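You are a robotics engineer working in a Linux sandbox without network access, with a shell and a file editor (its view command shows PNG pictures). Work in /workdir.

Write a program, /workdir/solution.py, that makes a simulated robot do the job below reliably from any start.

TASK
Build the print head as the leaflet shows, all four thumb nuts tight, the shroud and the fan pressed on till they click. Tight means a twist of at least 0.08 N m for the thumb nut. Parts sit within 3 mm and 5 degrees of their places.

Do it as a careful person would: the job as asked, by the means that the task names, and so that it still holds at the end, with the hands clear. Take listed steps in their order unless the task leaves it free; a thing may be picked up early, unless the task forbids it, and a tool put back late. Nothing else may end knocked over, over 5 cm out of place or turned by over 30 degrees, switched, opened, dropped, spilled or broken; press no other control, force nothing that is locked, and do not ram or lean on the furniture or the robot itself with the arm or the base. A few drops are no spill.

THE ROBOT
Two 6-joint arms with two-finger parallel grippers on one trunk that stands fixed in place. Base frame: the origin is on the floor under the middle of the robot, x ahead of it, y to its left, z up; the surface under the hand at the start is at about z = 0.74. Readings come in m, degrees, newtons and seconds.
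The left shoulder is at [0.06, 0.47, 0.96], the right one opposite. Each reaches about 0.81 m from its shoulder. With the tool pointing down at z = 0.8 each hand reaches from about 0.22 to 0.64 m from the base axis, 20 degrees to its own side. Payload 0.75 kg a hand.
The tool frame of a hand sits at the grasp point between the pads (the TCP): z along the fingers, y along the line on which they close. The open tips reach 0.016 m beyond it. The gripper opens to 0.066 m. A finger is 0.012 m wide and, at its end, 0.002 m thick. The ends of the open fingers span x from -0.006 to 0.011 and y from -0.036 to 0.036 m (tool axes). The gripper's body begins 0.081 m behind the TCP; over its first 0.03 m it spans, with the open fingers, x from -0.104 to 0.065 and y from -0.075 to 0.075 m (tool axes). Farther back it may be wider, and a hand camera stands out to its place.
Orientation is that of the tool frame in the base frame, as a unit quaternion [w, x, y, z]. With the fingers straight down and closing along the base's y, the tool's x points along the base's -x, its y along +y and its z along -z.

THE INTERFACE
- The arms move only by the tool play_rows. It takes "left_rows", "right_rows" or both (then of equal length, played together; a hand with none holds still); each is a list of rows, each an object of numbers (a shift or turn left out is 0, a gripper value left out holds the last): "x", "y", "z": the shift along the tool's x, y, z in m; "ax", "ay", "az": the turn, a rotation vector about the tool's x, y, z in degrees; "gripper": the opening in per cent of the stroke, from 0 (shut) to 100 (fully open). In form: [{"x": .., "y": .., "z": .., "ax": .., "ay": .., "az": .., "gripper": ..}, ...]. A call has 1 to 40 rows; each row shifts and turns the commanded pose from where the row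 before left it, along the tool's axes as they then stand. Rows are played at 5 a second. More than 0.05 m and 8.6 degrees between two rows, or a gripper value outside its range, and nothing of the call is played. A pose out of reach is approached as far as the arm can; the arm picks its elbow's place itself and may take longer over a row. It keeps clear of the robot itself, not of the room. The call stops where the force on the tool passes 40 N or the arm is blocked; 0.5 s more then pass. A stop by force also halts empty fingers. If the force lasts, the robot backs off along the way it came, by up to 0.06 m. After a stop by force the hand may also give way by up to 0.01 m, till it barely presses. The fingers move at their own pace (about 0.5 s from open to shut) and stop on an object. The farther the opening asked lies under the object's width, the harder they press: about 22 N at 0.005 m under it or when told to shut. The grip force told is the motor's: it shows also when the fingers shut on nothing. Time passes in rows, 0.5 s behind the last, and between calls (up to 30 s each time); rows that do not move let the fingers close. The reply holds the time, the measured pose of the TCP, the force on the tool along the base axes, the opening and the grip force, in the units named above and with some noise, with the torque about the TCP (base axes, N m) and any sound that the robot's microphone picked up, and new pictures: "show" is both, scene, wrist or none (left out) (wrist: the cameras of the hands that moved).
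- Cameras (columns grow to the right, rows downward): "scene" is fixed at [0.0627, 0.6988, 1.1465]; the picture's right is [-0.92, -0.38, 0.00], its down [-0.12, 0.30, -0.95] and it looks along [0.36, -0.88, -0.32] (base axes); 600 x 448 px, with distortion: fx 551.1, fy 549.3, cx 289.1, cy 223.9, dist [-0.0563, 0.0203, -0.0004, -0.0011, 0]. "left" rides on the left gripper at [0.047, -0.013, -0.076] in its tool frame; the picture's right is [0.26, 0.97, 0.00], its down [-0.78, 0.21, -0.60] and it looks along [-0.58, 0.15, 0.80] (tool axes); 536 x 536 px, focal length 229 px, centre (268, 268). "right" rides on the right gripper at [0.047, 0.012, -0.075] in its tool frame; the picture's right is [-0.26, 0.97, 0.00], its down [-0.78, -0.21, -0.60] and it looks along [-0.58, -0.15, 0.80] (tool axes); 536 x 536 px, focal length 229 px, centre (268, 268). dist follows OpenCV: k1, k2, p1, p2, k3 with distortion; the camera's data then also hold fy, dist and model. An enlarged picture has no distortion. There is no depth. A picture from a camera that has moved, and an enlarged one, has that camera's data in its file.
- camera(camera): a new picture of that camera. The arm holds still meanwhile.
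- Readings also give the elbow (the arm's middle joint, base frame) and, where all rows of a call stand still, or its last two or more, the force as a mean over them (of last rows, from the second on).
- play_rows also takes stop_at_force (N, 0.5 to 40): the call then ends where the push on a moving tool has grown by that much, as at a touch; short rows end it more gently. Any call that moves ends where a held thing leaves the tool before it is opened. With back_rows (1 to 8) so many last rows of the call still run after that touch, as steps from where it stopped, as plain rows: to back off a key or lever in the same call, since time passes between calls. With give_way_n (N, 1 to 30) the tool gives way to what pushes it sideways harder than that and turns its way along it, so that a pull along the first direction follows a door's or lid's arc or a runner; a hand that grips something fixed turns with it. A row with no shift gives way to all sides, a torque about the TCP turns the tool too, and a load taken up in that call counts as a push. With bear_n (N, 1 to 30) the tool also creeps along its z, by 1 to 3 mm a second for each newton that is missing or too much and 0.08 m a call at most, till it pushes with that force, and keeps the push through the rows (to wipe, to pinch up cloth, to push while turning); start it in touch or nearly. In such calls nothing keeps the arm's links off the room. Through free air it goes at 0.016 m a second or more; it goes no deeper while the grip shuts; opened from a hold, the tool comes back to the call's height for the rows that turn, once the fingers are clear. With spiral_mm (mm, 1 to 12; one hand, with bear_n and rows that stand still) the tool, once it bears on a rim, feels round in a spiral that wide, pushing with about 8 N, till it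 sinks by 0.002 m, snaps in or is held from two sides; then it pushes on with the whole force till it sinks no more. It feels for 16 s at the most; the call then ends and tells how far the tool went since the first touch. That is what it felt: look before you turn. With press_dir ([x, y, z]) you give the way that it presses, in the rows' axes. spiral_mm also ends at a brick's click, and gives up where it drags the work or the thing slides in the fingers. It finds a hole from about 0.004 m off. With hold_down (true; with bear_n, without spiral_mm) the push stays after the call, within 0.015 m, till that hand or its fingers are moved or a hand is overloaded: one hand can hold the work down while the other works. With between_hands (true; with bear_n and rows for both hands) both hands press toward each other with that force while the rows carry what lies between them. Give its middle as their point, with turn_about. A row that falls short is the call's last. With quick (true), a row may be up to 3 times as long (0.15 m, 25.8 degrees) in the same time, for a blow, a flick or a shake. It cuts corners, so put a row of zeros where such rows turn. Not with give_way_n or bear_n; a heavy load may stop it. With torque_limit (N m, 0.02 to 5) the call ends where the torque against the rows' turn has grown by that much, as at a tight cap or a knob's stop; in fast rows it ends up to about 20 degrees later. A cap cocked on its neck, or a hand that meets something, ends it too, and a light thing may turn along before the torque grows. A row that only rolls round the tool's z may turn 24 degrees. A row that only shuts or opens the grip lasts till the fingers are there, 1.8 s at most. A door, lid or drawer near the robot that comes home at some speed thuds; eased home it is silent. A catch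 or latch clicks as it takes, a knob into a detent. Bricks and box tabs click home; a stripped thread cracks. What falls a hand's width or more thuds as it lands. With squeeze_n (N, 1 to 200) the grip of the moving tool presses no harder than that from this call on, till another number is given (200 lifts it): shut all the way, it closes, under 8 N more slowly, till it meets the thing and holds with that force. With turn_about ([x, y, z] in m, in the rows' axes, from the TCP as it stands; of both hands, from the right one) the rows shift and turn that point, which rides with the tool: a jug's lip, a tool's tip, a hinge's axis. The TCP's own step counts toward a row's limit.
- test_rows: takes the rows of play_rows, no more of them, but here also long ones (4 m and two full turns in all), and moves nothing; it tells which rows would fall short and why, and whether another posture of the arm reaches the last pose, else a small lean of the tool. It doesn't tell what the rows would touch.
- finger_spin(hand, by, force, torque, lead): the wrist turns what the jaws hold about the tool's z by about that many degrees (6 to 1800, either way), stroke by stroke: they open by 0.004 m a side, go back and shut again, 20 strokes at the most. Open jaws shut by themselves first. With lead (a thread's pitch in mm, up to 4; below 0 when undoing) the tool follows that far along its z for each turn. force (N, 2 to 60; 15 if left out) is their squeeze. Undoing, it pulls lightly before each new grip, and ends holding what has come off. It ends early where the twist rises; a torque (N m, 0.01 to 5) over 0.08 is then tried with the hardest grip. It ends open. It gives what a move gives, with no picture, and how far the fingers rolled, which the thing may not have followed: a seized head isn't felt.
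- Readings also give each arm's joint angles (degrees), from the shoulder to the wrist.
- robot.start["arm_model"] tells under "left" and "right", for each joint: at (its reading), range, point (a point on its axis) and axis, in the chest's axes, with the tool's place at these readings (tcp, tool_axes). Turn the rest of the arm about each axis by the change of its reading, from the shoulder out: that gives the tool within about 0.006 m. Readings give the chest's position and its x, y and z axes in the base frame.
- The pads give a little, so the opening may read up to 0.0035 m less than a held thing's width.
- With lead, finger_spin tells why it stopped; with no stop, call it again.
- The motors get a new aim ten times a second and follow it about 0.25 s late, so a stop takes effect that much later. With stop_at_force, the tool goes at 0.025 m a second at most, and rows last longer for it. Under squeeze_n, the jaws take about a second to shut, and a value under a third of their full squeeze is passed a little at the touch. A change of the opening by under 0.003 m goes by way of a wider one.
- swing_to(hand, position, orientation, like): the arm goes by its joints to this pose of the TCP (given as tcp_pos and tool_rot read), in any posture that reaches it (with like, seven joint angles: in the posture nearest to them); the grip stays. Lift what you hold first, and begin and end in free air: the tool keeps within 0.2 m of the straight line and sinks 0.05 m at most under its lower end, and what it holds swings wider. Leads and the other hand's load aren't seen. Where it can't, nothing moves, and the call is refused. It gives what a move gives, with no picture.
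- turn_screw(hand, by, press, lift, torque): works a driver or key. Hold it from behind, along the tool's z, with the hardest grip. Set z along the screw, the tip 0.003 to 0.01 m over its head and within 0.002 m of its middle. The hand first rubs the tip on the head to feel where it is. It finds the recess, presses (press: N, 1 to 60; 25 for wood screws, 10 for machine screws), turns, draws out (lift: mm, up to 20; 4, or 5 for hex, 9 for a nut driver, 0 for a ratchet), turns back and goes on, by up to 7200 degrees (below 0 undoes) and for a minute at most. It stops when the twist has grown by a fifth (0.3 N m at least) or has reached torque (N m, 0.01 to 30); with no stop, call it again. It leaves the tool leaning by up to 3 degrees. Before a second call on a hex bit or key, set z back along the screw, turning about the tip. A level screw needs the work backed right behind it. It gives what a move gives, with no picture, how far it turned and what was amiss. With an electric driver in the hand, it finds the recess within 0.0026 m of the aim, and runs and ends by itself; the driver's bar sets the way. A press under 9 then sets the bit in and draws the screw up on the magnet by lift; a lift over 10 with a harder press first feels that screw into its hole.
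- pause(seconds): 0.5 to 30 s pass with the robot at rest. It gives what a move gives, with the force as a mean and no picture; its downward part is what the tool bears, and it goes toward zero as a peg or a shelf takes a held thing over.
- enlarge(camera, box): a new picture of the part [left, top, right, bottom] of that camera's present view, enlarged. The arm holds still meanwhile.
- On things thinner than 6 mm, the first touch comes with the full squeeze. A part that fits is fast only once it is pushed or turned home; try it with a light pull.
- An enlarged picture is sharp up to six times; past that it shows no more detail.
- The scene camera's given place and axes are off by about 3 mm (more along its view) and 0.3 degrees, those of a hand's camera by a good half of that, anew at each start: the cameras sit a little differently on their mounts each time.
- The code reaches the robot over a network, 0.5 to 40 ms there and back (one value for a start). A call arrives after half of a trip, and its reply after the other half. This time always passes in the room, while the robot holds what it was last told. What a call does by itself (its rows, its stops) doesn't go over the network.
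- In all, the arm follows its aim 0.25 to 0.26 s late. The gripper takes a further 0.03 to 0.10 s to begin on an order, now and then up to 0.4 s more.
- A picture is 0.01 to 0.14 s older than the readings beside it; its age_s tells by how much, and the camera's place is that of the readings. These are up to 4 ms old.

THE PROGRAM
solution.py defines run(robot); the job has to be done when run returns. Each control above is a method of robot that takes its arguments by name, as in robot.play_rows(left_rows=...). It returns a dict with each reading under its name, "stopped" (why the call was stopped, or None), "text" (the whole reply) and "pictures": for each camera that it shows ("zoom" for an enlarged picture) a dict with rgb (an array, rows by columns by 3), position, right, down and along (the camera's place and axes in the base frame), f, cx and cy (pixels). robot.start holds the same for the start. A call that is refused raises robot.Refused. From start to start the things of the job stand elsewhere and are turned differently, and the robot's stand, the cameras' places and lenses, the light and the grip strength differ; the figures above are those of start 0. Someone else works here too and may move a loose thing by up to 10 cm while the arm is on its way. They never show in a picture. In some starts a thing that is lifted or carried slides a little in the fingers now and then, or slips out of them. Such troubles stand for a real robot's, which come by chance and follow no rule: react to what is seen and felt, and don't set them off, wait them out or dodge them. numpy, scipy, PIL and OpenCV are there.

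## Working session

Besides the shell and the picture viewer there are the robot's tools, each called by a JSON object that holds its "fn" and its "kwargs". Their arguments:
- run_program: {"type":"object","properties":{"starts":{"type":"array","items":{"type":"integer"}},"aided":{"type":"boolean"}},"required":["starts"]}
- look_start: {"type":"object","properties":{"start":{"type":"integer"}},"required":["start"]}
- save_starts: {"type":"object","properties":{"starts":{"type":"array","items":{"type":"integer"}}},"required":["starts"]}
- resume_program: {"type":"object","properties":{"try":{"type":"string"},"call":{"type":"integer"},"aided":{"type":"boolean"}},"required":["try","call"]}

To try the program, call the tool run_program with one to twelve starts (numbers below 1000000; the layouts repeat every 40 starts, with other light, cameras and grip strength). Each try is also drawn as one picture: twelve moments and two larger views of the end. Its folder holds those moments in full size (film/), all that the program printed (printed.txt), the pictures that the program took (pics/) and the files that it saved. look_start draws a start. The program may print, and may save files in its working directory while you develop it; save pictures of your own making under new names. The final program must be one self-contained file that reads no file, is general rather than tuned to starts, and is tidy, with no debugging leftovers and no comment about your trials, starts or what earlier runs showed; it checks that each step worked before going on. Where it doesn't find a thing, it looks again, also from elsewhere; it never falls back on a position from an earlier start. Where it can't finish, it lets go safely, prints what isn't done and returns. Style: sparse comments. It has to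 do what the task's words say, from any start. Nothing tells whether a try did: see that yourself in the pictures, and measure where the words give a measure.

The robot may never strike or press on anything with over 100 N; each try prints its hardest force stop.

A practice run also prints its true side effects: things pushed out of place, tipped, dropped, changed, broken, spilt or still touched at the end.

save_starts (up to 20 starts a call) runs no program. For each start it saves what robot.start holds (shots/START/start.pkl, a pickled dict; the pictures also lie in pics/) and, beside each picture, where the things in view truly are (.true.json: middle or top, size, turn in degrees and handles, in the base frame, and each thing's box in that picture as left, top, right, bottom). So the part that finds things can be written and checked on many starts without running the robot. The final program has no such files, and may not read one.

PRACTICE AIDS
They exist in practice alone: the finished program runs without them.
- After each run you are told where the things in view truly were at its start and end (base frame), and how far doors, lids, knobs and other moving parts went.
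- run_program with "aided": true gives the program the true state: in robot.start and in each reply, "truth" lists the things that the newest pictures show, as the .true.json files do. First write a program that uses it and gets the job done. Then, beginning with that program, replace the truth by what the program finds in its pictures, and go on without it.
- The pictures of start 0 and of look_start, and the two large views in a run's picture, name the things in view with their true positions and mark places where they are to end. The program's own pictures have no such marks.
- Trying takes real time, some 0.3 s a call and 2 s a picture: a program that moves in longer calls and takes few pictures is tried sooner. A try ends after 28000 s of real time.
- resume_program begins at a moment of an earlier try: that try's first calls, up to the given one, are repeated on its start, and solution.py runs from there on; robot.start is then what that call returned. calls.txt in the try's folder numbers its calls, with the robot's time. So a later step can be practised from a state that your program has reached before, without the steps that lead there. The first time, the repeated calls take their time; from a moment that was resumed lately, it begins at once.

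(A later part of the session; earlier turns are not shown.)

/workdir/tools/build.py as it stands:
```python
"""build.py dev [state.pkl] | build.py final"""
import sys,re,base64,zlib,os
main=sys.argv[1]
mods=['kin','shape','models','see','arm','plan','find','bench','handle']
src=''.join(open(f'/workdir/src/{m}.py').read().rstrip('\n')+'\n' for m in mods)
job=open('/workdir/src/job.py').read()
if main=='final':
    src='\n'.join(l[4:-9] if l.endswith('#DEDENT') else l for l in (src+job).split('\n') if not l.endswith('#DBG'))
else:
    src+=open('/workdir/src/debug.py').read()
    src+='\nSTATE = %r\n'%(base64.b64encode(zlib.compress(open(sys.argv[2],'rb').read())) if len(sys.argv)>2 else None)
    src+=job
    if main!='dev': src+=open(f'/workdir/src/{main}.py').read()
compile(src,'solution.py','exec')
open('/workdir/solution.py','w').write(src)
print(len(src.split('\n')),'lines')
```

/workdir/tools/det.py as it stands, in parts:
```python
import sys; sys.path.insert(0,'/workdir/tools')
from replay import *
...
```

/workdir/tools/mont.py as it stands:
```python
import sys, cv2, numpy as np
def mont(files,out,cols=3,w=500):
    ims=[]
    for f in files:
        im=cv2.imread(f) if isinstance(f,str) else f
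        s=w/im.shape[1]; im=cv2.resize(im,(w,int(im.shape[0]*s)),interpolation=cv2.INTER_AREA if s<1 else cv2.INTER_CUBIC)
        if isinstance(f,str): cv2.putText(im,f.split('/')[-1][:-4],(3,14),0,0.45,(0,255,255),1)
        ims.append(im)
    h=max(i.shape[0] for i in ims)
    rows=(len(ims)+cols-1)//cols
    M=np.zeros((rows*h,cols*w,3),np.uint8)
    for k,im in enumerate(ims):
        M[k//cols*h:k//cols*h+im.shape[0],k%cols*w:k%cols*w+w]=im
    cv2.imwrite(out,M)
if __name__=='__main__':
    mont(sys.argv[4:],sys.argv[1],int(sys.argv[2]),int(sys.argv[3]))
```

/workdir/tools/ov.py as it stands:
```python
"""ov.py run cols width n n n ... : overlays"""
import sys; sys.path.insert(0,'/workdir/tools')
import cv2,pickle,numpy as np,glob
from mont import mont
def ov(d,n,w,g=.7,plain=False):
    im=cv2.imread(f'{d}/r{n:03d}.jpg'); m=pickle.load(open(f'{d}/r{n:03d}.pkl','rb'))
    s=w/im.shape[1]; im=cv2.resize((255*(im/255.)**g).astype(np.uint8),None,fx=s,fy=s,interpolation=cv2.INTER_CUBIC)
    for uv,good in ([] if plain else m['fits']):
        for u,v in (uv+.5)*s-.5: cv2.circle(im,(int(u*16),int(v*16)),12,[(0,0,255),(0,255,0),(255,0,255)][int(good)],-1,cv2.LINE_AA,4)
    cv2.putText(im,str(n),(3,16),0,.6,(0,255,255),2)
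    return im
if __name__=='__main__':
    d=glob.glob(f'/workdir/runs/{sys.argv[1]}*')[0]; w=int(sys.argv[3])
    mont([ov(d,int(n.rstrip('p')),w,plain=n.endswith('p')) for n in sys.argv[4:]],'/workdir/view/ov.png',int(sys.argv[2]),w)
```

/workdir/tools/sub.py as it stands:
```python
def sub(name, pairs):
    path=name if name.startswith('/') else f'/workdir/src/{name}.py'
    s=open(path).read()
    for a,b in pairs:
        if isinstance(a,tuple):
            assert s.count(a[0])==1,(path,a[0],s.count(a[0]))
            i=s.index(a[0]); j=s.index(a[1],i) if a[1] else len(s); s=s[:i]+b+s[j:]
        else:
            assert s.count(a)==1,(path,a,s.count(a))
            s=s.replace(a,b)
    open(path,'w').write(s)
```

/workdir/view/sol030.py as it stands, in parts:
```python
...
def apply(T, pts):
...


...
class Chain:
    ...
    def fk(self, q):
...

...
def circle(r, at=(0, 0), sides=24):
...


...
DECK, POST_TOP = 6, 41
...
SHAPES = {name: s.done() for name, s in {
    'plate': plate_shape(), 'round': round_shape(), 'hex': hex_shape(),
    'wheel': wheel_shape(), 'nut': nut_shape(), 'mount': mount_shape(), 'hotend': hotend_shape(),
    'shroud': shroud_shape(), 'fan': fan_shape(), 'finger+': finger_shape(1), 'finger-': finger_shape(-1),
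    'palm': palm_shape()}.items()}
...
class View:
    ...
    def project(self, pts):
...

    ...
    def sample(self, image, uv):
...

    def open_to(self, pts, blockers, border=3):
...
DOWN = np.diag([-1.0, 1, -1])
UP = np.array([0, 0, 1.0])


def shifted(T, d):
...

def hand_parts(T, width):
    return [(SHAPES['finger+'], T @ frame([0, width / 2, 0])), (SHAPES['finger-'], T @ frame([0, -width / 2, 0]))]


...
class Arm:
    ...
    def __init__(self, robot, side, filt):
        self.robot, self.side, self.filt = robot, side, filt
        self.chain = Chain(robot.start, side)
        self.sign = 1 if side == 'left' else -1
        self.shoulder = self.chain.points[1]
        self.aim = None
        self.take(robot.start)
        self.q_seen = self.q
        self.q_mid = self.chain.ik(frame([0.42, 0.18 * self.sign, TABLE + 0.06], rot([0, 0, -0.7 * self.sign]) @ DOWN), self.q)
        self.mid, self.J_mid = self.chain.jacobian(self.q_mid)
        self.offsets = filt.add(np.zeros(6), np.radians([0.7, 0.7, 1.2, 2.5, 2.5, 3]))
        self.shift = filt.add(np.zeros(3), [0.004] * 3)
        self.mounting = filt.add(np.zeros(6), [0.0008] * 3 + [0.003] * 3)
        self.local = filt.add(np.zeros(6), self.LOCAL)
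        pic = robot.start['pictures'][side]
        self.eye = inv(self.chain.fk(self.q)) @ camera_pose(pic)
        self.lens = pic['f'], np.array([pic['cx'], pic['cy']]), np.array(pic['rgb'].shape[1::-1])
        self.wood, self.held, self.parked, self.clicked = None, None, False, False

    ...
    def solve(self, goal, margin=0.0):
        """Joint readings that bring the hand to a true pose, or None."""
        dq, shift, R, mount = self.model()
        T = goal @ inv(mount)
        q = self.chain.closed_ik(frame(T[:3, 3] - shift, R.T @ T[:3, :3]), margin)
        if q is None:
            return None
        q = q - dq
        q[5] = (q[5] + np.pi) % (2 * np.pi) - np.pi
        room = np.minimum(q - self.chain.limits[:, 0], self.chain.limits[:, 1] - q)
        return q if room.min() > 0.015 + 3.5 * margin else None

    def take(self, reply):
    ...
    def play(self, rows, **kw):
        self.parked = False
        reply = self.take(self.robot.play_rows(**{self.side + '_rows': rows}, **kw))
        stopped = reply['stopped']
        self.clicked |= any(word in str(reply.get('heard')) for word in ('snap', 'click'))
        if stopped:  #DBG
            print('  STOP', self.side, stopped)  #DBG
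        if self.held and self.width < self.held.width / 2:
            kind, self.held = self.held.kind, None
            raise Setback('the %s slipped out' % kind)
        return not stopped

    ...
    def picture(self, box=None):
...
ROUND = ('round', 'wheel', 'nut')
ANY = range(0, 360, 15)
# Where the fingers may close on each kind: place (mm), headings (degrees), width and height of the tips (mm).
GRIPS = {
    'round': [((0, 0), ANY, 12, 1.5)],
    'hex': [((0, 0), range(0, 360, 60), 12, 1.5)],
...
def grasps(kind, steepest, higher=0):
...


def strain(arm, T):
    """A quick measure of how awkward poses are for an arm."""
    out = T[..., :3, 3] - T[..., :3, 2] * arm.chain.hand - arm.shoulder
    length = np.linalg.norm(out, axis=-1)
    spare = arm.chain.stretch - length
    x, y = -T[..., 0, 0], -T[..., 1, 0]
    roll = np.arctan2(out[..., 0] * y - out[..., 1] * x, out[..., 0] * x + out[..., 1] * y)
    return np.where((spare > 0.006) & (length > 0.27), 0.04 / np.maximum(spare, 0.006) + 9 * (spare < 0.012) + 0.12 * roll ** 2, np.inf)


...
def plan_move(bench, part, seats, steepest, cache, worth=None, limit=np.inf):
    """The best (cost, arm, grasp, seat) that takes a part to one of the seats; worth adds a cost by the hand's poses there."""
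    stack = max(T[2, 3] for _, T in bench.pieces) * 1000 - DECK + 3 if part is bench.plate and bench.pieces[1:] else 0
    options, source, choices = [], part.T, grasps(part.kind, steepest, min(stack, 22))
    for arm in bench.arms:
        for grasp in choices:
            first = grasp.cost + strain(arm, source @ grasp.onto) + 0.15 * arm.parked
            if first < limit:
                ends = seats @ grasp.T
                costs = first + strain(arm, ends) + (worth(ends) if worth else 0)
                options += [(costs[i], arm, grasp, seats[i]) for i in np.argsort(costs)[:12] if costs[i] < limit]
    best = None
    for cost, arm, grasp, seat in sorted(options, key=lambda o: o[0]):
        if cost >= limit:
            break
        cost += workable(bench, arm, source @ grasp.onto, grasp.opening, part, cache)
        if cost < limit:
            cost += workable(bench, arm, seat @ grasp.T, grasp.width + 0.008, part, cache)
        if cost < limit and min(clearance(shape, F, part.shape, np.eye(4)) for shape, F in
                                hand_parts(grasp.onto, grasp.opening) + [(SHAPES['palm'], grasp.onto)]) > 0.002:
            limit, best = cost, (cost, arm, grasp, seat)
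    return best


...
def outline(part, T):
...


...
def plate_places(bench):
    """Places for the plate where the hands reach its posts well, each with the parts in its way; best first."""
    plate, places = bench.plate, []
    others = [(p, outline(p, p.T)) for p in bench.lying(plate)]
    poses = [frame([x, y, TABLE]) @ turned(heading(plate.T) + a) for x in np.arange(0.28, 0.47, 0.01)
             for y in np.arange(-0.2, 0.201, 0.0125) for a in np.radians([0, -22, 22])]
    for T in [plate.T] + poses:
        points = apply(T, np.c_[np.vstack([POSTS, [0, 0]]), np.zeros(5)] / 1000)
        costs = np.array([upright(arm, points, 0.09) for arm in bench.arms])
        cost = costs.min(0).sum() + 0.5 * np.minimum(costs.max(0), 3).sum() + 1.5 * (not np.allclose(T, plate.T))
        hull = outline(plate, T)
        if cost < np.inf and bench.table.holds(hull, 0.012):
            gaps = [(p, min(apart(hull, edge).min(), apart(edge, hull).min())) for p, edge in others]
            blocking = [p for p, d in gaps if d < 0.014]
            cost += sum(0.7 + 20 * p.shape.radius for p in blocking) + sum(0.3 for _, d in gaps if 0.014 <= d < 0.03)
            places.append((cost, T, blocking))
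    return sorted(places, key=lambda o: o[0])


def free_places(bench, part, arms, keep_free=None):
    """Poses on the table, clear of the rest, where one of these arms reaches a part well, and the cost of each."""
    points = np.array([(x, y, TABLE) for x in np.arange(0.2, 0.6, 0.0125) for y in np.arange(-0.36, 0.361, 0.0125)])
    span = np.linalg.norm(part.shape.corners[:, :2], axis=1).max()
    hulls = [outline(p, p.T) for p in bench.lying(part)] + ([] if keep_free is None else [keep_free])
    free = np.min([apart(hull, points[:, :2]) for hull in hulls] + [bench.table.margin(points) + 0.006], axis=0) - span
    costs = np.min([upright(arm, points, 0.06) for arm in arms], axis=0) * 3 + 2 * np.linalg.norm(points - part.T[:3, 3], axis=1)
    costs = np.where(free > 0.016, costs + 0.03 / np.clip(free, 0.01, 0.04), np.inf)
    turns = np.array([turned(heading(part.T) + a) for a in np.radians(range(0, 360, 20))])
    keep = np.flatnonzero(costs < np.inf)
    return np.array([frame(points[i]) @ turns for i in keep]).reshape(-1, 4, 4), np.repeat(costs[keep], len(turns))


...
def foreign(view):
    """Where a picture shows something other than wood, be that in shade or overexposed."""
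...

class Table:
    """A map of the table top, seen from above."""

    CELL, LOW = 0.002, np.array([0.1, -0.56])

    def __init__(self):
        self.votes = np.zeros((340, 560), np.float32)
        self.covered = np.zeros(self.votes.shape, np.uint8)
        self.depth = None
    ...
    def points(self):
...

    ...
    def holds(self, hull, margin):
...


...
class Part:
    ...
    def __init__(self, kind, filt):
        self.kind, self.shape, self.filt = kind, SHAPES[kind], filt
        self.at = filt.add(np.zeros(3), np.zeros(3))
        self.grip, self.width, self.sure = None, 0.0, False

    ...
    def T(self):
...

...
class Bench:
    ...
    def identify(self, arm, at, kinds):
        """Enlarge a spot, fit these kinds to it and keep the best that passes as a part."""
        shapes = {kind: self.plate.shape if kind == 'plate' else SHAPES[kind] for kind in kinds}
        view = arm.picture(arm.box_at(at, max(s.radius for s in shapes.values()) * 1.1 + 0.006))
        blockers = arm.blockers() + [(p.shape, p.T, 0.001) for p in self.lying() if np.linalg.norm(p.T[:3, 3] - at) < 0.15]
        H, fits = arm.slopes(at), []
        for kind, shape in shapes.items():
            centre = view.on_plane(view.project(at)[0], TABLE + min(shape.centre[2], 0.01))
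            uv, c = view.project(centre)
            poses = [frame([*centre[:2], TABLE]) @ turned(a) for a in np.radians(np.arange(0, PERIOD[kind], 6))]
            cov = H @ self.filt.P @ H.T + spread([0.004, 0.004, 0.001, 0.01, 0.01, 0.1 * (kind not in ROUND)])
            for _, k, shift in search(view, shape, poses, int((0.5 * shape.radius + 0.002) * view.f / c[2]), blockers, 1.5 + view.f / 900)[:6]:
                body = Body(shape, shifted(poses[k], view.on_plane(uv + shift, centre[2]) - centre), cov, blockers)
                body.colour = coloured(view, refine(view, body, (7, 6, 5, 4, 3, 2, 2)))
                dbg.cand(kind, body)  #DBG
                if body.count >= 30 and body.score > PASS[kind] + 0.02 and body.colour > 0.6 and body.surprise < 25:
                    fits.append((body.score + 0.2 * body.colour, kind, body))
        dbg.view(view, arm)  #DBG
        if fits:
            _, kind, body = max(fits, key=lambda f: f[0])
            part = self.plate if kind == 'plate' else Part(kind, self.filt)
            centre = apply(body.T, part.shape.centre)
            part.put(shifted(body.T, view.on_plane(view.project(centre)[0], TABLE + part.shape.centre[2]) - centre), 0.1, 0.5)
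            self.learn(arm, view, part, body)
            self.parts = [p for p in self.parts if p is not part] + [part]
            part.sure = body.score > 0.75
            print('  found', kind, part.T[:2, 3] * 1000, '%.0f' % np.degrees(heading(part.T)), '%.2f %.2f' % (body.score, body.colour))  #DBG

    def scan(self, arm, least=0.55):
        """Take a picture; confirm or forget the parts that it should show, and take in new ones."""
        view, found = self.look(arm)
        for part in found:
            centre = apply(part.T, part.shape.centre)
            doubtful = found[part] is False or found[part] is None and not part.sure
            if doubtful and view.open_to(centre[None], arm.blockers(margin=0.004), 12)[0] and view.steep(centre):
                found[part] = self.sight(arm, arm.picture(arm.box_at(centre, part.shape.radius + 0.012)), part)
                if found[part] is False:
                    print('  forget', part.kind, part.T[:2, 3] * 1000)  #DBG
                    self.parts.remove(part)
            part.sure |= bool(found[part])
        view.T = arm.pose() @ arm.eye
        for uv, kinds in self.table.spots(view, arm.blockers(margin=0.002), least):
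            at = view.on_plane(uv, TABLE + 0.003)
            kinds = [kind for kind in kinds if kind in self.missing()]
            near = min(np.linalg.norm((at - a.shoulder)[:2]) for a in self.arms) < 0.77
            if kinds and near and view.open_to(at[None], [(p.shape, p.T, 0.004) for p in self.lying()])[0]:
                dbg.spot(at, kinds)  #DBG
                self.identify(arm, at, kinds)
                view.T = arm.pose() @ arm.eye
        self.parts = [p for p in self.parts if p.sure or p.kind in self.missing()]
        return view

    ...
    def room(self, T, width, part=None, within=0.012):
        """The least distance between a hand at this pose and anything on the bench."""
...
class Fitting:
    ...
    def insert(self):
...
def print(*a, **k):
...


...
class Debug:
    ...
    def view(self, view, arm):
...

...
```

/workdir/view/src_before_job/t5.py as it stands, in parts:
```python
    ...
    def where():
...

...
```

```bash
cd /workdir; python3 tools/ov.py 030_start9 3 520 276 279 280p 281 281p 288p; grep -E 'pic 28[4-9]|pic 29' runs/030_start9/log.txt | cut -c1-60
```

```text
   pic 29 (call 33, 4 s) round 0.14/106 c0.25 s0 +0/0
   pic 284 (call 871, 995 s) plate 0.73/400 s1 [0.2, -0.1, 0
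   pic 285 (call 872, 995 s) plate 0.63/162 s3 [-0.1, -0.2, 
   pic 286 (call 880, 1003 s) plate 0.63/400 s4 [-0.5, -0.4,
   pic 287 (call 884, 1007 s) plate 0.69/400 s2 [-0.3, -1.3,
   pic 288 (call 885, 1007 s) plate 0.52/140 s1 [-0.2, -0.0,
   pic 289 (call 894, 1018 s) plate 0.70/400 s0 [0.1, 0.1, -
   pic 290 (call 895, 1018 s) plate 0.75/400 s1 [-0.0, -0.1,
   pic 291 (call 897, 1022 s) plate 0.65/291 s3 [0.0, -0.7, 
   pic 292 (call 899, 1023 s) plate 0.54/149 s1 [-0.2, -0.2,
   pic 293 (call 904, 1031 s) plate 0.70/400 s1 [0.2, 0.2, 0
   pic 294 (call 905, 1031 s) plate 0.72/98 s1 [-0.0, -0.1, 
   pic 295 (call 909, 1035 s) plate 0.70/400 s1 [-0.2, 0.3, 
   pic 296 (call 913, 1038 s) plate 0.66/400 s0 [0.2, 0.3, 0
   pic 297 (call 914, 1038 s) plate 0.65/130 s1 [-0.3, 0.1, 
   pic 298 (call 929, 1055 s) plate 0.69/400 s0 [0.1, 0.0, -
   pic 299 (call 930, 1055 s) plate 0.70/400 s2 [-0.1, 0.0, 
```

View /workdir/view/ov.png

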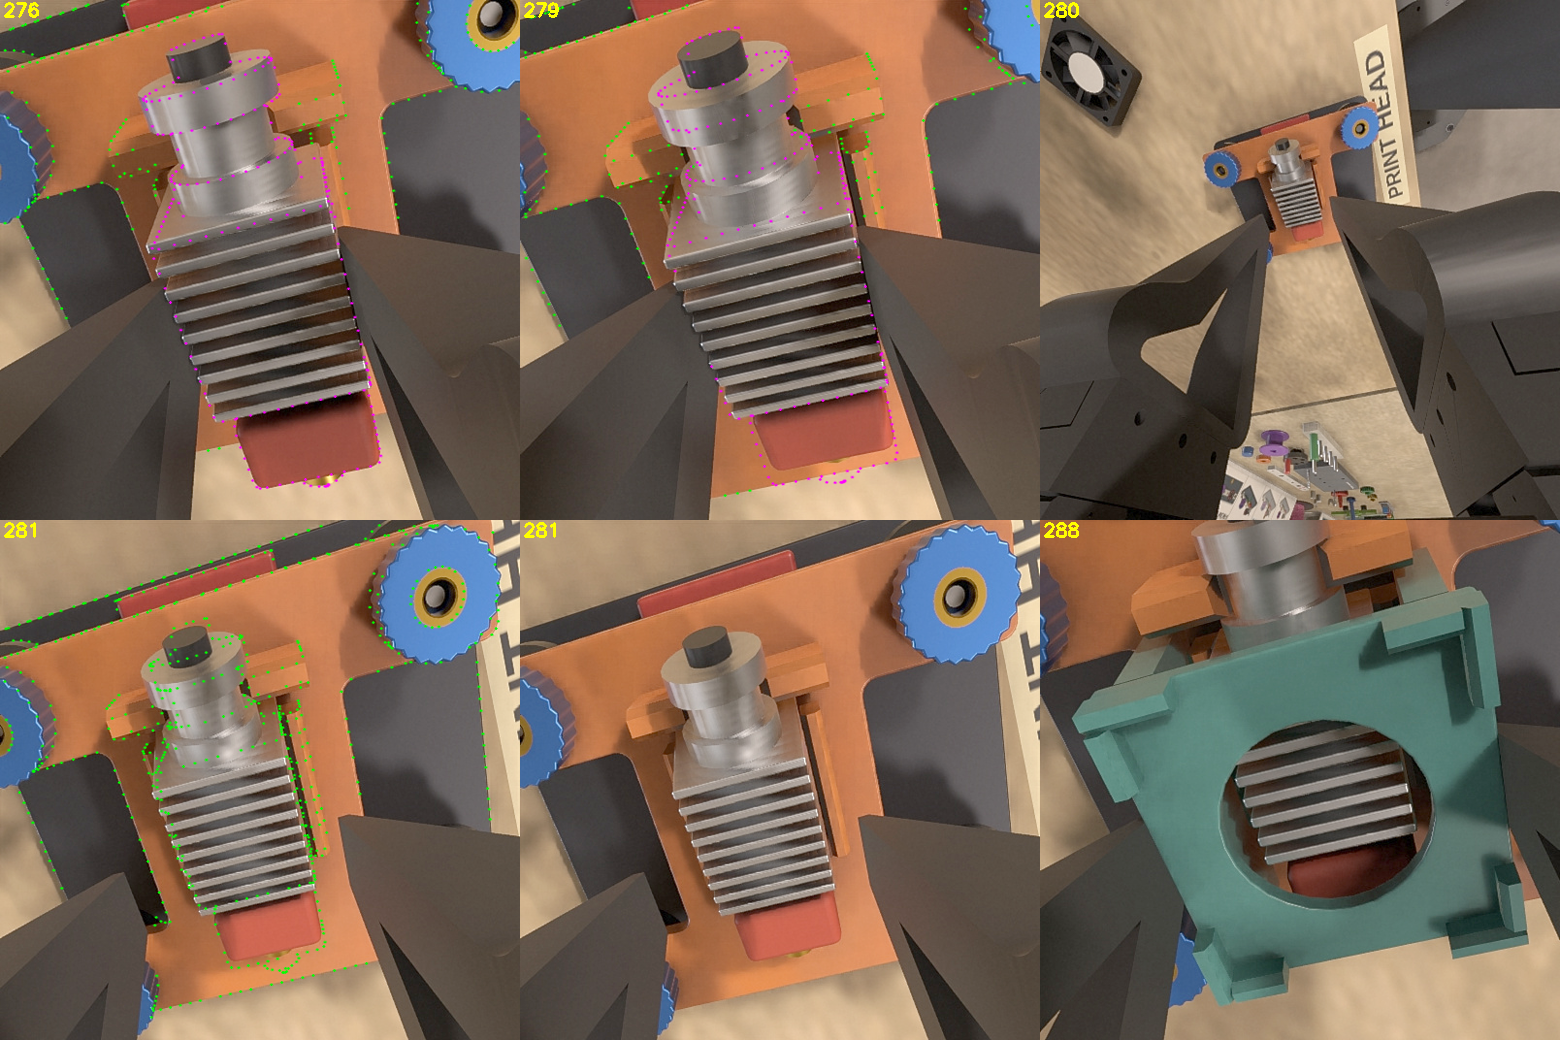

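```bash
cd /workdir; grep -n -E 'WRENCH|pic ' runs/030_start16/log.txt | tail -34 | cut -c1-150
```

```text
767:    WRENCH False rolled 35.2 twist 0.111 press 23.2
768:   pic 243 (call 780, 936 s) plate 0.64/400 s1 [0.3, 0.5, 0.6] +0/0
779:   pic 244 (call 795, 954 s) !plate 0.19/400 s1 [-0.3, -0.7, -0.4] +0/0
780:   pic 245 (call 795, 954 s) !plate 0.19/400 s0 [-1.0, -0.3, -0.4] +0/0
786:    WRENCH False rolled 35.3 twist 0.156 press 26.0
787:   pic 246 (call 807, 971 s) !plate 0.19/400 s3 [3.3, 1.4, 0.1] +0/0
788:   pic 247 (call 807, 971 s) !plate 0.19/400 s3 [3.3, 1.4, 0.1] +0/0
793:    WRENCH False rolled 34.8 twist 0.149 press 28.1
794:   pic 248 (call 818, 986 s) !plate 0.28/400 s4 [4.3, 1.5, -0.1] +0/0
795:   pic 249 (call 818, 986 s) !plate 0.30/400 s6 [3.8, 3.1, 0.8] +0/0
799:   pic 250 (call 827, 999 s) !plate 0.17/400 s1 [-0.1, 0.3, -0.8] +0/0
800:   pic 251 (call 827, 999 s) !plate 0.14/400 s0 [-0.4, 0.0, -0.1] +0/0
805:    WRENCH False rolled 35.6 twist 0.097 press 25.8
806:   pic 252 (call 838, 1015 s) !plate 0.16/400 s9 [4.8, -2.6, -1.5] +0/0
807:   pic 253 (call 838, 1015 s) !plate 0.16/400 s9 [4.8, -2.6, -1.5] +0/0
811:    WRENCH False rolled 35.7 twist -0.012 press -0.3
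812:   pic 254 (call 847, 1028 s) !plate 0.25/400 s4 [-3.2, -2.5, 0.6] +0/0
813:   pic 255 (call 847, 1028 s) !plate 0.24/400 s6 [-4.5, -0.5, 1.3] +0/0
816:   pic 256 (call 855, 1040 s) !plate 0.25/400 s30 [8.7, -5.3, -3.0] +0/0
817:   pic 257 (call 855, 1040 s) !plate 0.25/400 s26 [8.3, -4.9, -2.7] +0/0
823:    WRENCH False rolled 35.6 twist 0.055 press 4.9
824:   pic 258 (call 868, 1056 s) !plate 0.17/400 s0 [-0.0, 0.3, -0.6] +0/0
825:   pic 259 (call 868, 1056 s) !plate 0.17/400 s0 [-0.0, 0.3, -0.6] +0/0
835:    WRENCH False rolled 35.4 twist 0.111 press 22.2
836:   pic 260 (call 885, 1079 s) !plate 0.17/400 s10 [-1.5, -6.9, 0.5] +0/0
837:   pic 261 (call 885, 1079 s) !plate 0.17/400 s10 [-1.5, -6.9, 0.5] +0/0
847:   pic 262 (call 900, 1099 s) !plate 0.15/400 s0 [-0.1, -0.3, 0.2] +0/0
848:   pic 263 (call 900, 1099 s) !plate 0.16/400 s1 [0.5, 0.2, 0.9] +0/0
854:    WRENCH False rolled 35.6 twist 0.141 press 22.8
855:   pic 264 (call 913, 1117 s) !plate 0.10/400 s0 [-0.5, 0.2, -0.4] +0/0
856:   pic 265 (call 913, 1117 s) !plate 0.25/400 s22 [7.4, -5.9, -2.1] +0/0
864:    WRENCH False rolled 35.6 twist 0.146 press 22.9
865:   pic 266 (call 928, 1136 s) !plate 0.15/400 s1 [0.4, -0.6, -0.6] +0/0
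866:   pic 267 (call 928, 1136 s) !plate 0.15/400 s1 [0.4, -0.6, -0.6] +0/0
```

```bash
cd /workdir; python3 tools/ov.py 030_start16 3 500 243 244 246 248 250 266; sed -n '755,786p' runs/030_start16/log.txt | cut -c1-200
```

```text
    settle [ -2.48  10.32 -10.72   1.29   1.19  -0.01]
    settle [-1.57  0.11 -2.49  0.19  0.24  0.05]
    settle [-0.61  0.02 -0.25  0.09  0.17  0.05]
    bear 24 press 22.2 [ 0.7 -0.7 25.2]
    WRENCH False rolled 34.8 twist 0.184 press 21.4
   pic 242 (call 769, 921 s) plate 0.72/400 s0 [-0.9, 0.1, -0.2] +0/0
    nut turns 6.07 plate turned -10.1 [('car', [0.336, 0.045, 0.76], 98.0, 0), ('thu', [0.36, 0.088, 0.779], 63.0, 0)]
    settle [-2.31  1.77 -4.88 -0.08 -0.04 -0.  ]
    settle [ 0.29  0.7  -1.18 -0.04  0.03 -0.01]
    settle [ 0.87 -1.18 -0.13 -0.29  0.01  0.04]
    settle [-0.4   0.23 -0.31  0.1   0.33  0.1 ]
    bear 25 press 25.7 [ 0.3  0.  28.6]
    WRENCH False rolled 35.2 twist 0.111 press 23.2
   pic 243 (call 780, 936 s) plate 0.64/400 s1 [0.3, 0.5, 0.6] +0/0
    nut turns 6.07 plate turned -3.7 [('car', [0.333, 0.047, 0.76], 94.0, 0), ('thu', [0.36, 0.089, 0.779], 60.0, 0)]
    settle [ 1.3   1.   -1.99 -0.32 -0.18 -0.  ]
    settle [ 0.2   0.6  -2.75 -0.26 -0.16 -0.17]
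    settle [ 0.03 -1.05  2.15 -0.35 -0.01  0.02]
    settle [-0.12 -1.21  0.68 -0.12 -0.17  0.18]
    settle [-0.01 -1.15  0.46 -0.01 -0.16  0.14]
    settle [-0.66 -0.33  0.38  0.33  0.16 -0.24]
    settle [ 1.05  0.57  1.09  0.58 -0.13  0.07]
    settle [-0.79 -0.25  0.82  0.42  0.39 -0.14]
    settle [ 0.67 -1.02  0.75  0.2  -0.01 -0.04]
   pic 244 (call 795, 954 s) !plate 0.19/400 s1 [-0.3, -0.7, -0.4] +0/0
   pic 245 (call 795, 954 s) !plate 0.19/400 s0 [-1.0, -0.3, -0.4] +0/0
    settle [ 3.1   5.13 -8.51  1.02  0.64 -0.01]
    settle [ 0.05  1.49 -2.09  0.4   0.12 -0.07]
    settle [-0.49  0.85 -0.58  0.08  0.15 -0.01]
    settle [-0.11  0.61 -0.9  -0.17 -0.13 -0.04]
    bear 26 press 26.5 [-1.6  1.9 29.2]
    WRENCH False rolled 35.3 twist 0.156 press 26.0
```

View /workdir/view/ov.png

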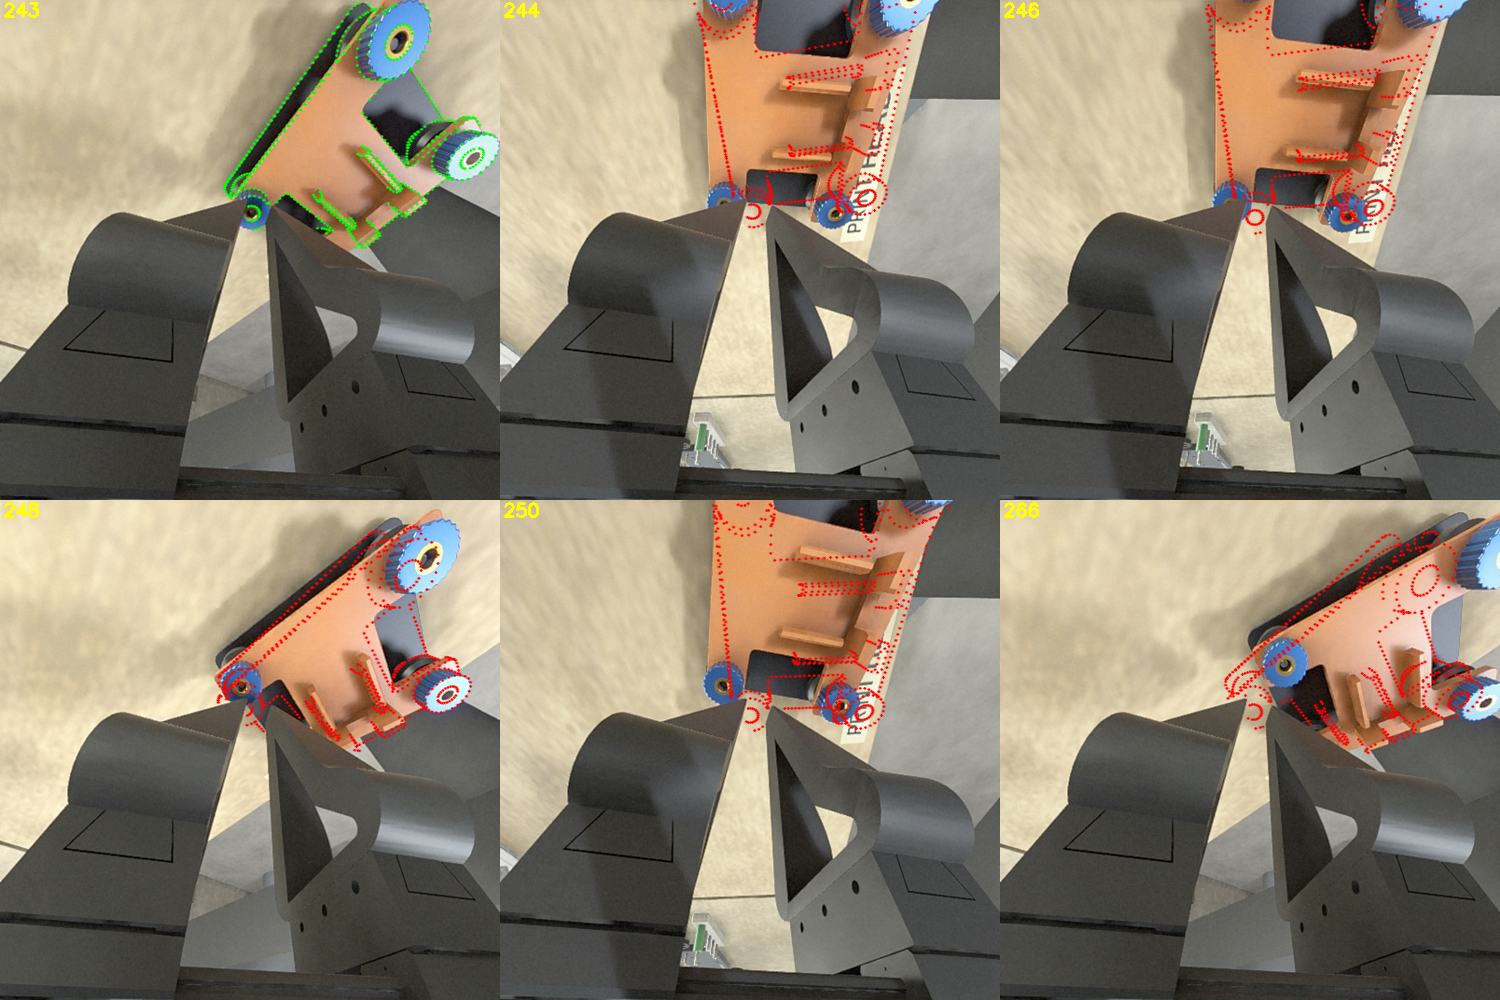

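```bash
cd /workdir; cp -r src view/src030; cat src/shape.py | sed -n 1,122p; cat tools/fake.py | head -100
```

```text
import cv2
from scipy.spatial import ConvexHull


class Shape:
    """Convex solids (mm) with points along their edges, for matching against pictures."""

    def __init__(self, step=1.5):
        self.step, self.solids, self.rows, self.colours = step, [], [], []

    def line(self, a, b, n1, n2, sharp=True, weight=1.0):
        length = np.linalg.norm(b - a)
        count = max(1, round(length / self.step))
        for t in (np.arange(count) + 0.5) / count:
            self.rows.append(np.r_[a + t * (b - a), (b - a) / length, n1, n2, sharp, weight, len(self.solids)])

    def solid(self, corners, weight=1.0, inner=1.0):
        corners = np.array(corners, float)
        hull = ConvexHull(corners)
        planes, face = np.unique(hull.equations.round(4) + 0.0, axis=0, return_inverse=True)
        face = face.ravel()
        for i, others in enumerate(hull.neighbors if weight else []):
            for k, j in enumerate(others):
                n1, n2 = planes[face[i], :3], planes[face[j], :3]
                if i < j and n1 @ n2 < 0.9995:
                    a, b = corners[np.delete(hull.simplices[i], k)]
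                    self.line(a, b, n1, n2, inner * (n1 @ n2 < 0.85), weight)
        centre = corners.mean(0)
        self.solids.append((planes, centre, np.linalg.norm(corners - centre, axis=1).max(), corners[hull.vertices]))

    def prism(self, outline, z0, z1, **kw):
        self.solid([(x, y, z) for x, y in outline for z in (z0, z1)], **kw)

    def box(self, x0, x1, y0, y1, z0, z1, **kw):
        self.prism([(x0, y0), (x1, y0), (x1, y1), (x0, y1)], z0, z1, **kw)

    def lathe(self, profile, at=(0, 0), sides=24, axis='z', **kw):
        pts = np.array([(*p, h) for r, h in profile for p in circle(r, at, sides)])
        self.solid(pts if axis == 'z' else pts[:, [0, 2, 1]], **kw)

    def mark(self, outline, z, weight=1.0):
        pts = np.array([(x, y, z) for x, y in outline], float)
        up = np.array([0, 0, 1.0])
        for a, b in zip(pts, np.roll(pts, 1, 0)):
            self.line(a, b, up, up, True, weight)
            for row in self.rows[-max(1, round(np.linalg.norm(b - a) / self.step)):]:
                row[-1] = -1

    def done(self):
        rows = np.array(self.rows)
        for k, (planes, *_) in enumerate(self.solids):
            depth = (rows[:, :3] @ planes[:, :3].T + planes[:, 3]).max(1)
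            rows = rows[(depth > 0.05) | (rows[:, -1] == k) | (rows[:, -1] < 0)]
        self.pts, self.dirs, self.n1, self.n2 = rows[:, :3] / 1000, rows[:, 3:6], rows[:, 6:9], rows[:, 9:12]
        self.sharp, self.weight = rows[:, 12], rows[:, 13]
        self.solids = [(p * [1, 1, 1, 0.001], c / 1000, r / 1000, v / 1000) for p, c, r, v in self.solids]
        return self.measured()

    @staticmethod
    def joined(pieces):
        s = Shape()
        s.pts = np.vstack([apply(T, p.pts) for p, T in pieces])
        s.dirs, s.n1, s.n2 = (np.vstack([getattr(p, k) @ T[:3, :3].T for p, T in pieces]) for k in ('dirs', 'n1', 'n2'))
        s.sharp, s.weight = (np.concatenate([getattr(p, k) for p, _ in pieces]) for k in ('sharp', 'weight'))
        s.solids = [(planes @ inv(T), apply(T, c), r, apply(T, v)) for p, T in pieces for planes, c, r, v in p.solids]
        s.colours = [(name, apply(T, np.array(at) / 1000) * 1000) for p, T in pieces for name, at in p.colours]
        return s.measured()

    def measured(self):
        self.corners = np.vstack([s[3] for s in self.solids])
        self.centre = (self.corners.min(0) + self.corners.max(0)) / 2
        self.radius = np.linalg.norm(self.corners - self.centre, axis=1).max()
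        return self

    def hides(self, eye, pts, margin=0.0):
        """Which of the points lie behind this shape, seen from the eye (both in its frame)."""
        hidden = np.zeros(len(pts), bool)
        rays = pts - eye
        length = np.linalg.norm(rays, axis=1)
        rays = rays / length[:, None]
        for planes, centre, radius, _ in self.solids:
            c = centre - eye
            near = np.flatnonzero(~hidden & (c @ c - (rays @ c) ** 2 < (radius + abs(margin)) ** 2))
            if len(near):
                slope = rays[near] @ planes[:, :3].T
                with np.errstate(divide='ignore', invalid='ignore'):
                    t = (margin - planes[:, 3] - planes[:, :3] @ eye) / slope
                enter = np.where(slope < 0, t, 0).max(1)
                leave = np.where(slope > 0, t, np.inf).min(1)
                hidden[near] = enter < np.minimum(leave, length[near] - max(2 * margin, 0))
        return hidden

    def distance(self, pts, within=0.02):
        """A lower bound of the distance from the nearest of the points to this shape."""
        least = within
        for planes, centre, radius, _ in self.solids:
            near = pts[((pts - centre) ** 2).sum(1) < (radius + within) ** 2]
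            if len(near):
                least = min(least, (near @ planes[:, :3].T + planes[:, 3]).max(1).min())
        return least


def clearance(a, Ta, b, Tb, within=0.02):
    M = inv(Ta) @ Tb
    if np.linalg.norm(apply(M, b.centre) - a.centre) > a.radius + b.radius + within:
        return within
    return min(a.distance(apply(M, b.pts), within), b.distance(apply(inv(M), a.pts), within))


def circle(r, at=(0, 0), sides=24):
    a = np.arange(sides) * 2 * np.pi / sides
    r = r * (1 + (np.pi / sides) ** 2 / 2 * (sides > 8))
    return np.c_[at[0] + r * np.cos(a), at[1] + r * np.sin(a)]


def rounded(x0, x1, y0, y1, r):
    out = []
    for k, (x, y) in enumerate([(x1 - r, y1 - r), (x0 + r, y1 - r), (x0 + r, y0 + r), (x1 - r, y0 + r)]):
        a = (k + np.linspace(0, 1, 5)) * np.pi / 2
        out += list(np.c_[x + r * np.cos(a), y + r * np.sin(a)])
    return out

# kinematic stand-in to catch plain bugs and planning failures: no pictures of use
import sys,os,pickle,json,time,numpy as np,builtins
s=int(sys.argv[1]); os.makedirs(f'/tmp/fk{s}',exist_ok=True); os.chdir(f'/tmp/fk{s}')
g={'__name__':'sol'}; exec(compile(open('/workdir/solution.py').read(),'/workdir/solution.py','exec'),g)
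st=pickle.load(open(f'/workdir/shots/{s}/start.pkl','rb'))
th={}
for c in ['scene','left','right']:
    for t in json.load(open(f'/workdir/shots/{s}/pics/000_{c}.true.json'))['things']: th[tuple(t['centre'])]=t
st['truth']=list(th.values())
from scipy.spatial.transform import Rotation
W=[.018]; stats={'pick':0,'tilt':[], 'room':[]}
class R:
    start=st
    class Refused(Exception): pass
    def __init__(s):
        s.c={h:g['Chain'](st,h) for h in('left','right')}; s.q={h:s.c[h].read(st,h) for h in s.c}; s.w={h:.066 for h in s.c}; s.t=0
    def rep(s):
        r={'stopped':None,'text':'','pictures':{},'clock':s.t}
        for h in s.c:
            T,p,_=s.c[h].links(s.q[h]); x,y,z,w=Rotation.from_matrix(T[:3,:3]).as_quat()
            r.update({h+'_tcp_pos':T[:3,3],h+'_tool_rot':[w,x,y,z],h+'_elbow':p[2],h+'_joint angles':np.insert(np.degrees(s.q[h]),2,0),h+'_grip_width':s.w[h],h+'_force':[0,0,0],h+'_ft_torque':[0,0,0]})
        return r
    def play_rows(s,**kw):
        for h in s.c:
            assert len(kw.get(h+'_rows',[]))<=40
            for row in kw.get(h+'_rows',[]):
                v=np.array([row.get(k,0) for k in('x','y','z','ax','ay','az')]); assert np.linalg.norm(v[:3])<=.05 and (np.linalg.norm(v[3:])<=8.6 or not v[:5].any() and abs(v[5])<=24),v
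                s.q[h]=s.c[h].ik(s.c[h].fk(s.q[h])@g['frame'](v[:3],g['rot'](np.radians(v[3:]))),s.q[h]); s.t+=.2
                lim=s.c[h].limits
                if (s.q[h]<lim[:,0]-.02).any() or (s.q[h]>lim[:,1]+.02).any(): print('LIMIT',h,np.degrees(s.q[h]).round())
                if 'gripper' in row: s.w[h]=row['gripper']*.00066 or W[0]
        s.t+=.5
        r=s.rep(); r['stopped']='twist' if 'torque_limit' in kw else None
        return r
    def camera(s,camera): r=s.rep(); r['pictures']={camera:st['pictures'][camera]}; return r
    def enlarge(s,camera,box): r=s.rep(); r['pictures']={'zoom':st['pictures'][camera]}; return r
G=type('G',(),g)
g['Arm'].dead_band=lambda s,q:np.zeros((2,6))
g['Arm'].lean=lambda s,f,then=():s.play([{}]+list(then))
g['Arm'].bear=lambda s,f:None
g['Bench'].fit_grip=lambda *a:True
g['Bench'].sight=lambda *a:True
g['Debug'].view=lambda *a:None
g['Debug'].save=lambda *a:None
g['Fitting'].rests=lambda s:0
g['Nut'].follow_plate=lambda s:(s.show(s.up),0)[1]
g['Nut'].comes_along=lambda s:True
def survey(b):
    for t in st['truth']:
        kind=g['NAMES'].get(t['name'])
        if kind:
            p=b.plate if kind=='plate' else g['Part'](kind,b.filt); p.sure=True
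            p.put(g['frame']([*t['centre'][:2],.74],g['rot']([0,0,np.radians(t['yaw'])])),.001,.01); b.parts.append(p)
    f=f'/workdir/view/bench{s}.pkl'
    if os.path.exists(f):
        old=g['loads'](open(f,'rb').read()); b.table=old.table
        b.parts=[]
        for o in old.parts:
            p=b.plate if o.kind=='plate' else g['Part'](o.kind,b.filt); p.sure=True; p.put(o.T,.001,.01); b.parts.append(p)
        return
    for kind in b.missing():
        p=g['Part'](kind,b.filt); p.sure=True; p.put(g['frame']([.3,-.3-.04*len(b.parts)%.1,.74]),.001,.01); b.parts.append(p); print('invented',kind)
    P=np.array([p.T[:2,3] for p in b.parts]); pts=b.table.points
    b.table.votes[(pts[...,0]>P[:,0].min()-.04)&(pts[...,0]<P[:,0].max()+.04)]=1
    for p in b.parts: b.table.cover(g['outline'](p,p.T))
g['survey']=survey
pick=g['pick']
def pick2(bench,arm,part,grasp):
    W[0]=grasp.width-.001; stats['pick']+=1
    if grasp.tilt: stats['tilt'].append((part.kind,grasp.tilt))
    return pick(bench,arm,part,grasp)
g['pick']=pick2
def why(b):
    kind=[l for l in open('log.txt') if l.startswith('Try')][-1].split()[5]
    for p in b.lying():
        if p.kind!=kind: continue
        for arm in b.arms:
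            n=[0]*5; tl=set(); best=-1
            for gr in g['grasps'](kind,45):
                T=p.T@gr.T
                best=max(best,arm.chain.stretch-np.linalg.norm(T[:3,3]-T[:3,2]*arm.chain.hand-arm.shoulder))
                if g['strain'](arm,T)==np.inf: continue
                n[0]+=1; tl.add(gr.tilt)
                if any(arm.solve(g['shifted'](T,g['UP']*z),.006) is None for z in(0,.045)): continue
                n[1]+=1
                m=b.table.margin; b.table.margin=lambda p:np.ones(len(p)); r=b.room(g['shifted'](T,g['UP']*.003),gr.opening,p); b.table.margin=m
                if r<=.002: continue
                n[2]+=1
                if b.room(g['shifted'](T,g['UP']*.003),gr.opening,p)<=.002: continue
                n[3]+=1
                if min(g['clearance'](sh,F,p.shape,np.eye(4)) for sh,F in g['hand_parts'](gr.T,gr.opening)+[(g['SHAPES']['palm'],gr.T)])>.002: n[4]+=1
            print(kind,(p.T[:2,3]*1000).round(),'yaw %.0f'%np.degrees(g['heading'](p.T)),arm.side,'r %.3f'%np.linalg.norm((p.T[:3,3]-arm.shoulder)[:2]),'spare %.3f'%best,n,sorted(tl))
    print('plate',b.plate.T[:2,3],np.degrees(g['heading'](b.plate.T)),'stretch',arm.chain.stretch,arm.chain.hand,np.degrees(arm.chain.limits).round().tolist())
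def rec(b): why(b); raise g['Unfinished']('setback')
g['recover']=rec
t0=time.time()
g['run'](R())
log=open('log.txt').read().split('\n')
print(s,stats['pick'],stats['tilt'],[l for l in log if l.startswith(('Try','Stop','END','== site'))])
```

```bash
cd /workdir; cat > /tmp/p1.py <<'EOF'
import sys; sys.path.insert(0,'/workdir/tools')
from sub import sub
sub('arm',[
("""def hand_parts(T, width):""","""def body_gap(T):
    \"\"\"How far hands at these poses keep from the robot's own sloping front.\"\"\"
    p = T[..., :3, :] @ BULK.T
    return (p[..., 0, :] + 0.2 * np.minimum(p[..., 2, :] - 0.83, 0.045)).min(-1) - 0.205


def hand_parts(T, width):"""),
("""UP = np.array([0, 0, 1.0])
""","""UP = np.array([0, 0, 1.0])
BULK = np.array([(0, 0.047, -0.07, 1), (0, -0.047, -0.07, 1), (0.029, 0, -0.09, 1)])
"""),
("self.wood, self.held, self.parked, self.clicked = None, None, False, False","self.wood, self.held, self.parked, self.clicks = None, None, False, 0"),
("""        return q if room.min() > 0.015 + 3.5 * margin else None
""","""        clear = not margin or body_gap(self.chain.fk(q)) > margin + 0.003
        return q if clear and room.min() > 0.015 + 3.5 * margin else None
"""),
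("""        stopped = reply['stopped']
        self.clicked |= any(word in str(reply.get('heard')) for word in ('snap', 'click'))
""","""        stopped, heard = reply['stopped'], str(reply.get('heard'))
        self.clicks += ('snap' in heard) - ('pop' in heard)
"""),
])
sub('plan',[
("""def strain(arm, T):""","""def handle_of(bench):
    \"\"\"The kind and height (mm) of the topmost piece in the plate's middle by which it can be slid, if any.\"\"\"
    found = [(kind, T[2, 3] * 1000) for shape, T in bench.pieces for kind in ('mount', 'hotend', 'shroud') if shape is SHAPES[kind]]
    return found[-1] if found else None


def grasps_on(bench, part, steepest):
    if part is not bench.plate or len(bench.pieces) == 1:
        return grasps(part.kind, steepest)
    kind, height = handle_of(bench) or ('plate', max(T[2, 3] for _, T in bench.pieces) * 1000 - DECK + 3)
    return grasps(kind, min(steepest, 20 if handle_of(bench) else 50), height)


def strain(arm, T):"""),
("""    return np.where((spare > 0.006) & (length > 0.27), 0.04""","""    return np.where((spare > 0.006) & (length > 0.27) & (body_gap(T) > 0), 0.04"""),
(("    stack = max(T[2, 3] for _, T in bench.pieces) * 1000","    for arm in bench.arms:\n        for grasp"),
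"""    options, source, choices = [], part.T, grasps_on(bench, part, steepest)
"""),
("""            first = grasp.cost + strain(arm, source @ grasp.onto) + 0.15 * arm.parked
""","""            hand = source @ grasp.onto
            failed = sum(side == arm.side and np.trace(R.T @ hand[:3, :3]) > 2.7 for side, R in part.missed)
            first = grasp.cost + strain(arm, hand) + 0.15 * arm.parked + 4 * failed
"""),
("""        if cost < np.inf and bench.table.holds(hull, 0.012):
            gaps""","""        cost += 40 * max(NEAREST + 0.035 - points[:, 0].min(), 0)
        if cost < np.inf and points[:, 0].min() > NEAREST and bench.table.holds(hull, 0.012):
            if handle_of(bench):
                cost += 10 * np.linalg.norm(T[:2, 3] - plate.T[:2, 3])
                hull = cv2.convexHull(np.vstack([hull, outline(plate, plate.T)]))[:, 0]
            gaps"""),
("""            blocking = [p for p, d in gaps if d < 0.014]
""","""            blocking = [p for p, d in gaps if d < 0.014]
"""),
("places.append((cost, T, blocking))","places.append((cost, T, hull, blocking))"),
("for x in np.arange(0.2, 0.6, 0.0125)","for x in np.arange(NEAREST, 0.6, 0.0125)"),
("""ANY = range(0, 360, 15)
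""","""ANY = range(0, 360, 15)
# Nearer to the robot than this, an upright hand can't turn all the way round.
NEAREST = 0.265
"""),
])
sub('find',[
("""class Table:""","""def bare_around(view, body):
    \"\"\"The share of bare table round a fitted body; there is none round a printed picture.\"\"\"
    span = np.linalg.norm((body.shape.corners - body.shape.centre)[:, :2], axis=1).max()
    ring = apply(body.T, np.c_[circle(span + 0.003, body.shape.centre[:2], 36), np.zeros(36)])
    ring = ring[view.open_to(ring, [(body.shape, body.T, 0.001), *body.blockers])]
    return 1 - view.sample(foreign(view).astype(np.float32), view.project(ring)[0][None]).mean() if len(ring) > 3 else 1


class Table:"""),
])
sub('bench',[
("self.grip, self.width, self.sure = None, 0.0, False","self.grip, self.width, self.sure, self.missed = None, 0.0, False, []"),
("""        if fits:
            _, kind, body = max(fits, key=lambda f: f[0])
""","""        _, kind, body = max(fits, key=lambda f: f[0], default=(0, None, None))
        if body:  #DBG
            print('    bare', kind, '%.2f %.2f' % (body.score, bare_around(view, body)))  #DBG
        if body and bare_around(view, body) > 0.3:
"""),
("""            near = min(np.linalg.norm((at - a.shoulder)[:2]) for a in self.arms) < 0.77
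""","""            near = min(np.linalg.norm((at - a.shoulder)[:2]) for a in self.arms) < 0.78
"""),
])
EOF
python3 /tmp/p1.py; python3 tools/build.py dev; timeout 560 python3 tools/det.py; grep bare /tmp/rp/log.txt | sort -k4 -n | awk '{print $2,$3,$4}' | head -30 | paste - - - - -
```

```text
2031 lines
1 missing [7, 4, 2, 2, 2, 0, 0, 0, 0, 0] [] 17 zooms 52 11 s median 4.0 []
2 missing [9, 7, 6, 5, 5, 2, 1, 1, 1, 0] [] 17 zooms 213 19 s median 4.0 []
3 missing [8, 8, 6, 4, 2, 1, 1, 1, 1, 1] ['round'] 17 zooms 176 16 s median 2.0 []
5 missing [8, 6, 5, 2, 2, 0, 0, 0, 0, 0] [] 17 zooms 94 13 s median 2.5 []
7 missing [8, 5, 4, 4, 4, 0, 0, 0, 0, 0] [] 17 zooms 64 12 s median 2.0 []
9 missing [8, 5, 5, 3, 2, 1, 0, 0, 0, 0] [] 17 zooms 68 11 s median 3.0 [('hex', 5, 5)]
12 missing [7, 4, 2, 1, 1, 0, 0, 0, 0, 0] [] 17 zooms 65 11 s median 2.5 []
16 missing [7, 5, 4, 3, 3, 0, 0, 0, 0, 0] [] 17 zooms 48 10 s median 6.5 []
18 missing [6, 3, 3, 1, 1, 0, 0, 0, 0, 0] [] 17 zooms 56 10 s median 4.0 []
19 missing [8, 7, 6, 4, 4, 2, 0, 0, 0, 0] [] 17 zooms 113 15 s median 6.0 [('hex', 7, 11)]
round 0.57 0.19	round 0.50 0.73	plate 0.46 0.76	round 0.60 0.89	nut 0.84 0.96
hex 0.65 0.97	fan 0.75 1.00	fan 0.76 1.00	fan 0.77 1.00	fan 0.82 1.00
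fan 0.82 1.00	fan 0.84 1.00	fan 0.84 1.00	fan 0.87 1.00	fan 0.89 1.00
fan 0.90 1.00	hex 0.51 1.00	hex 0.57 1.00	hex 0.60 1.00	hex 0.60 1.00
hex 0.63 1.00	hex 0.64 1.00	hex 0.66 1.00	hex 0.69 1.00	hex 0.69 1.00
hex 0.70 1.00	hex 0.71 1.00	hex 0.72 1.00	hex 0.72 1.00	hex 0.73 1.00
```

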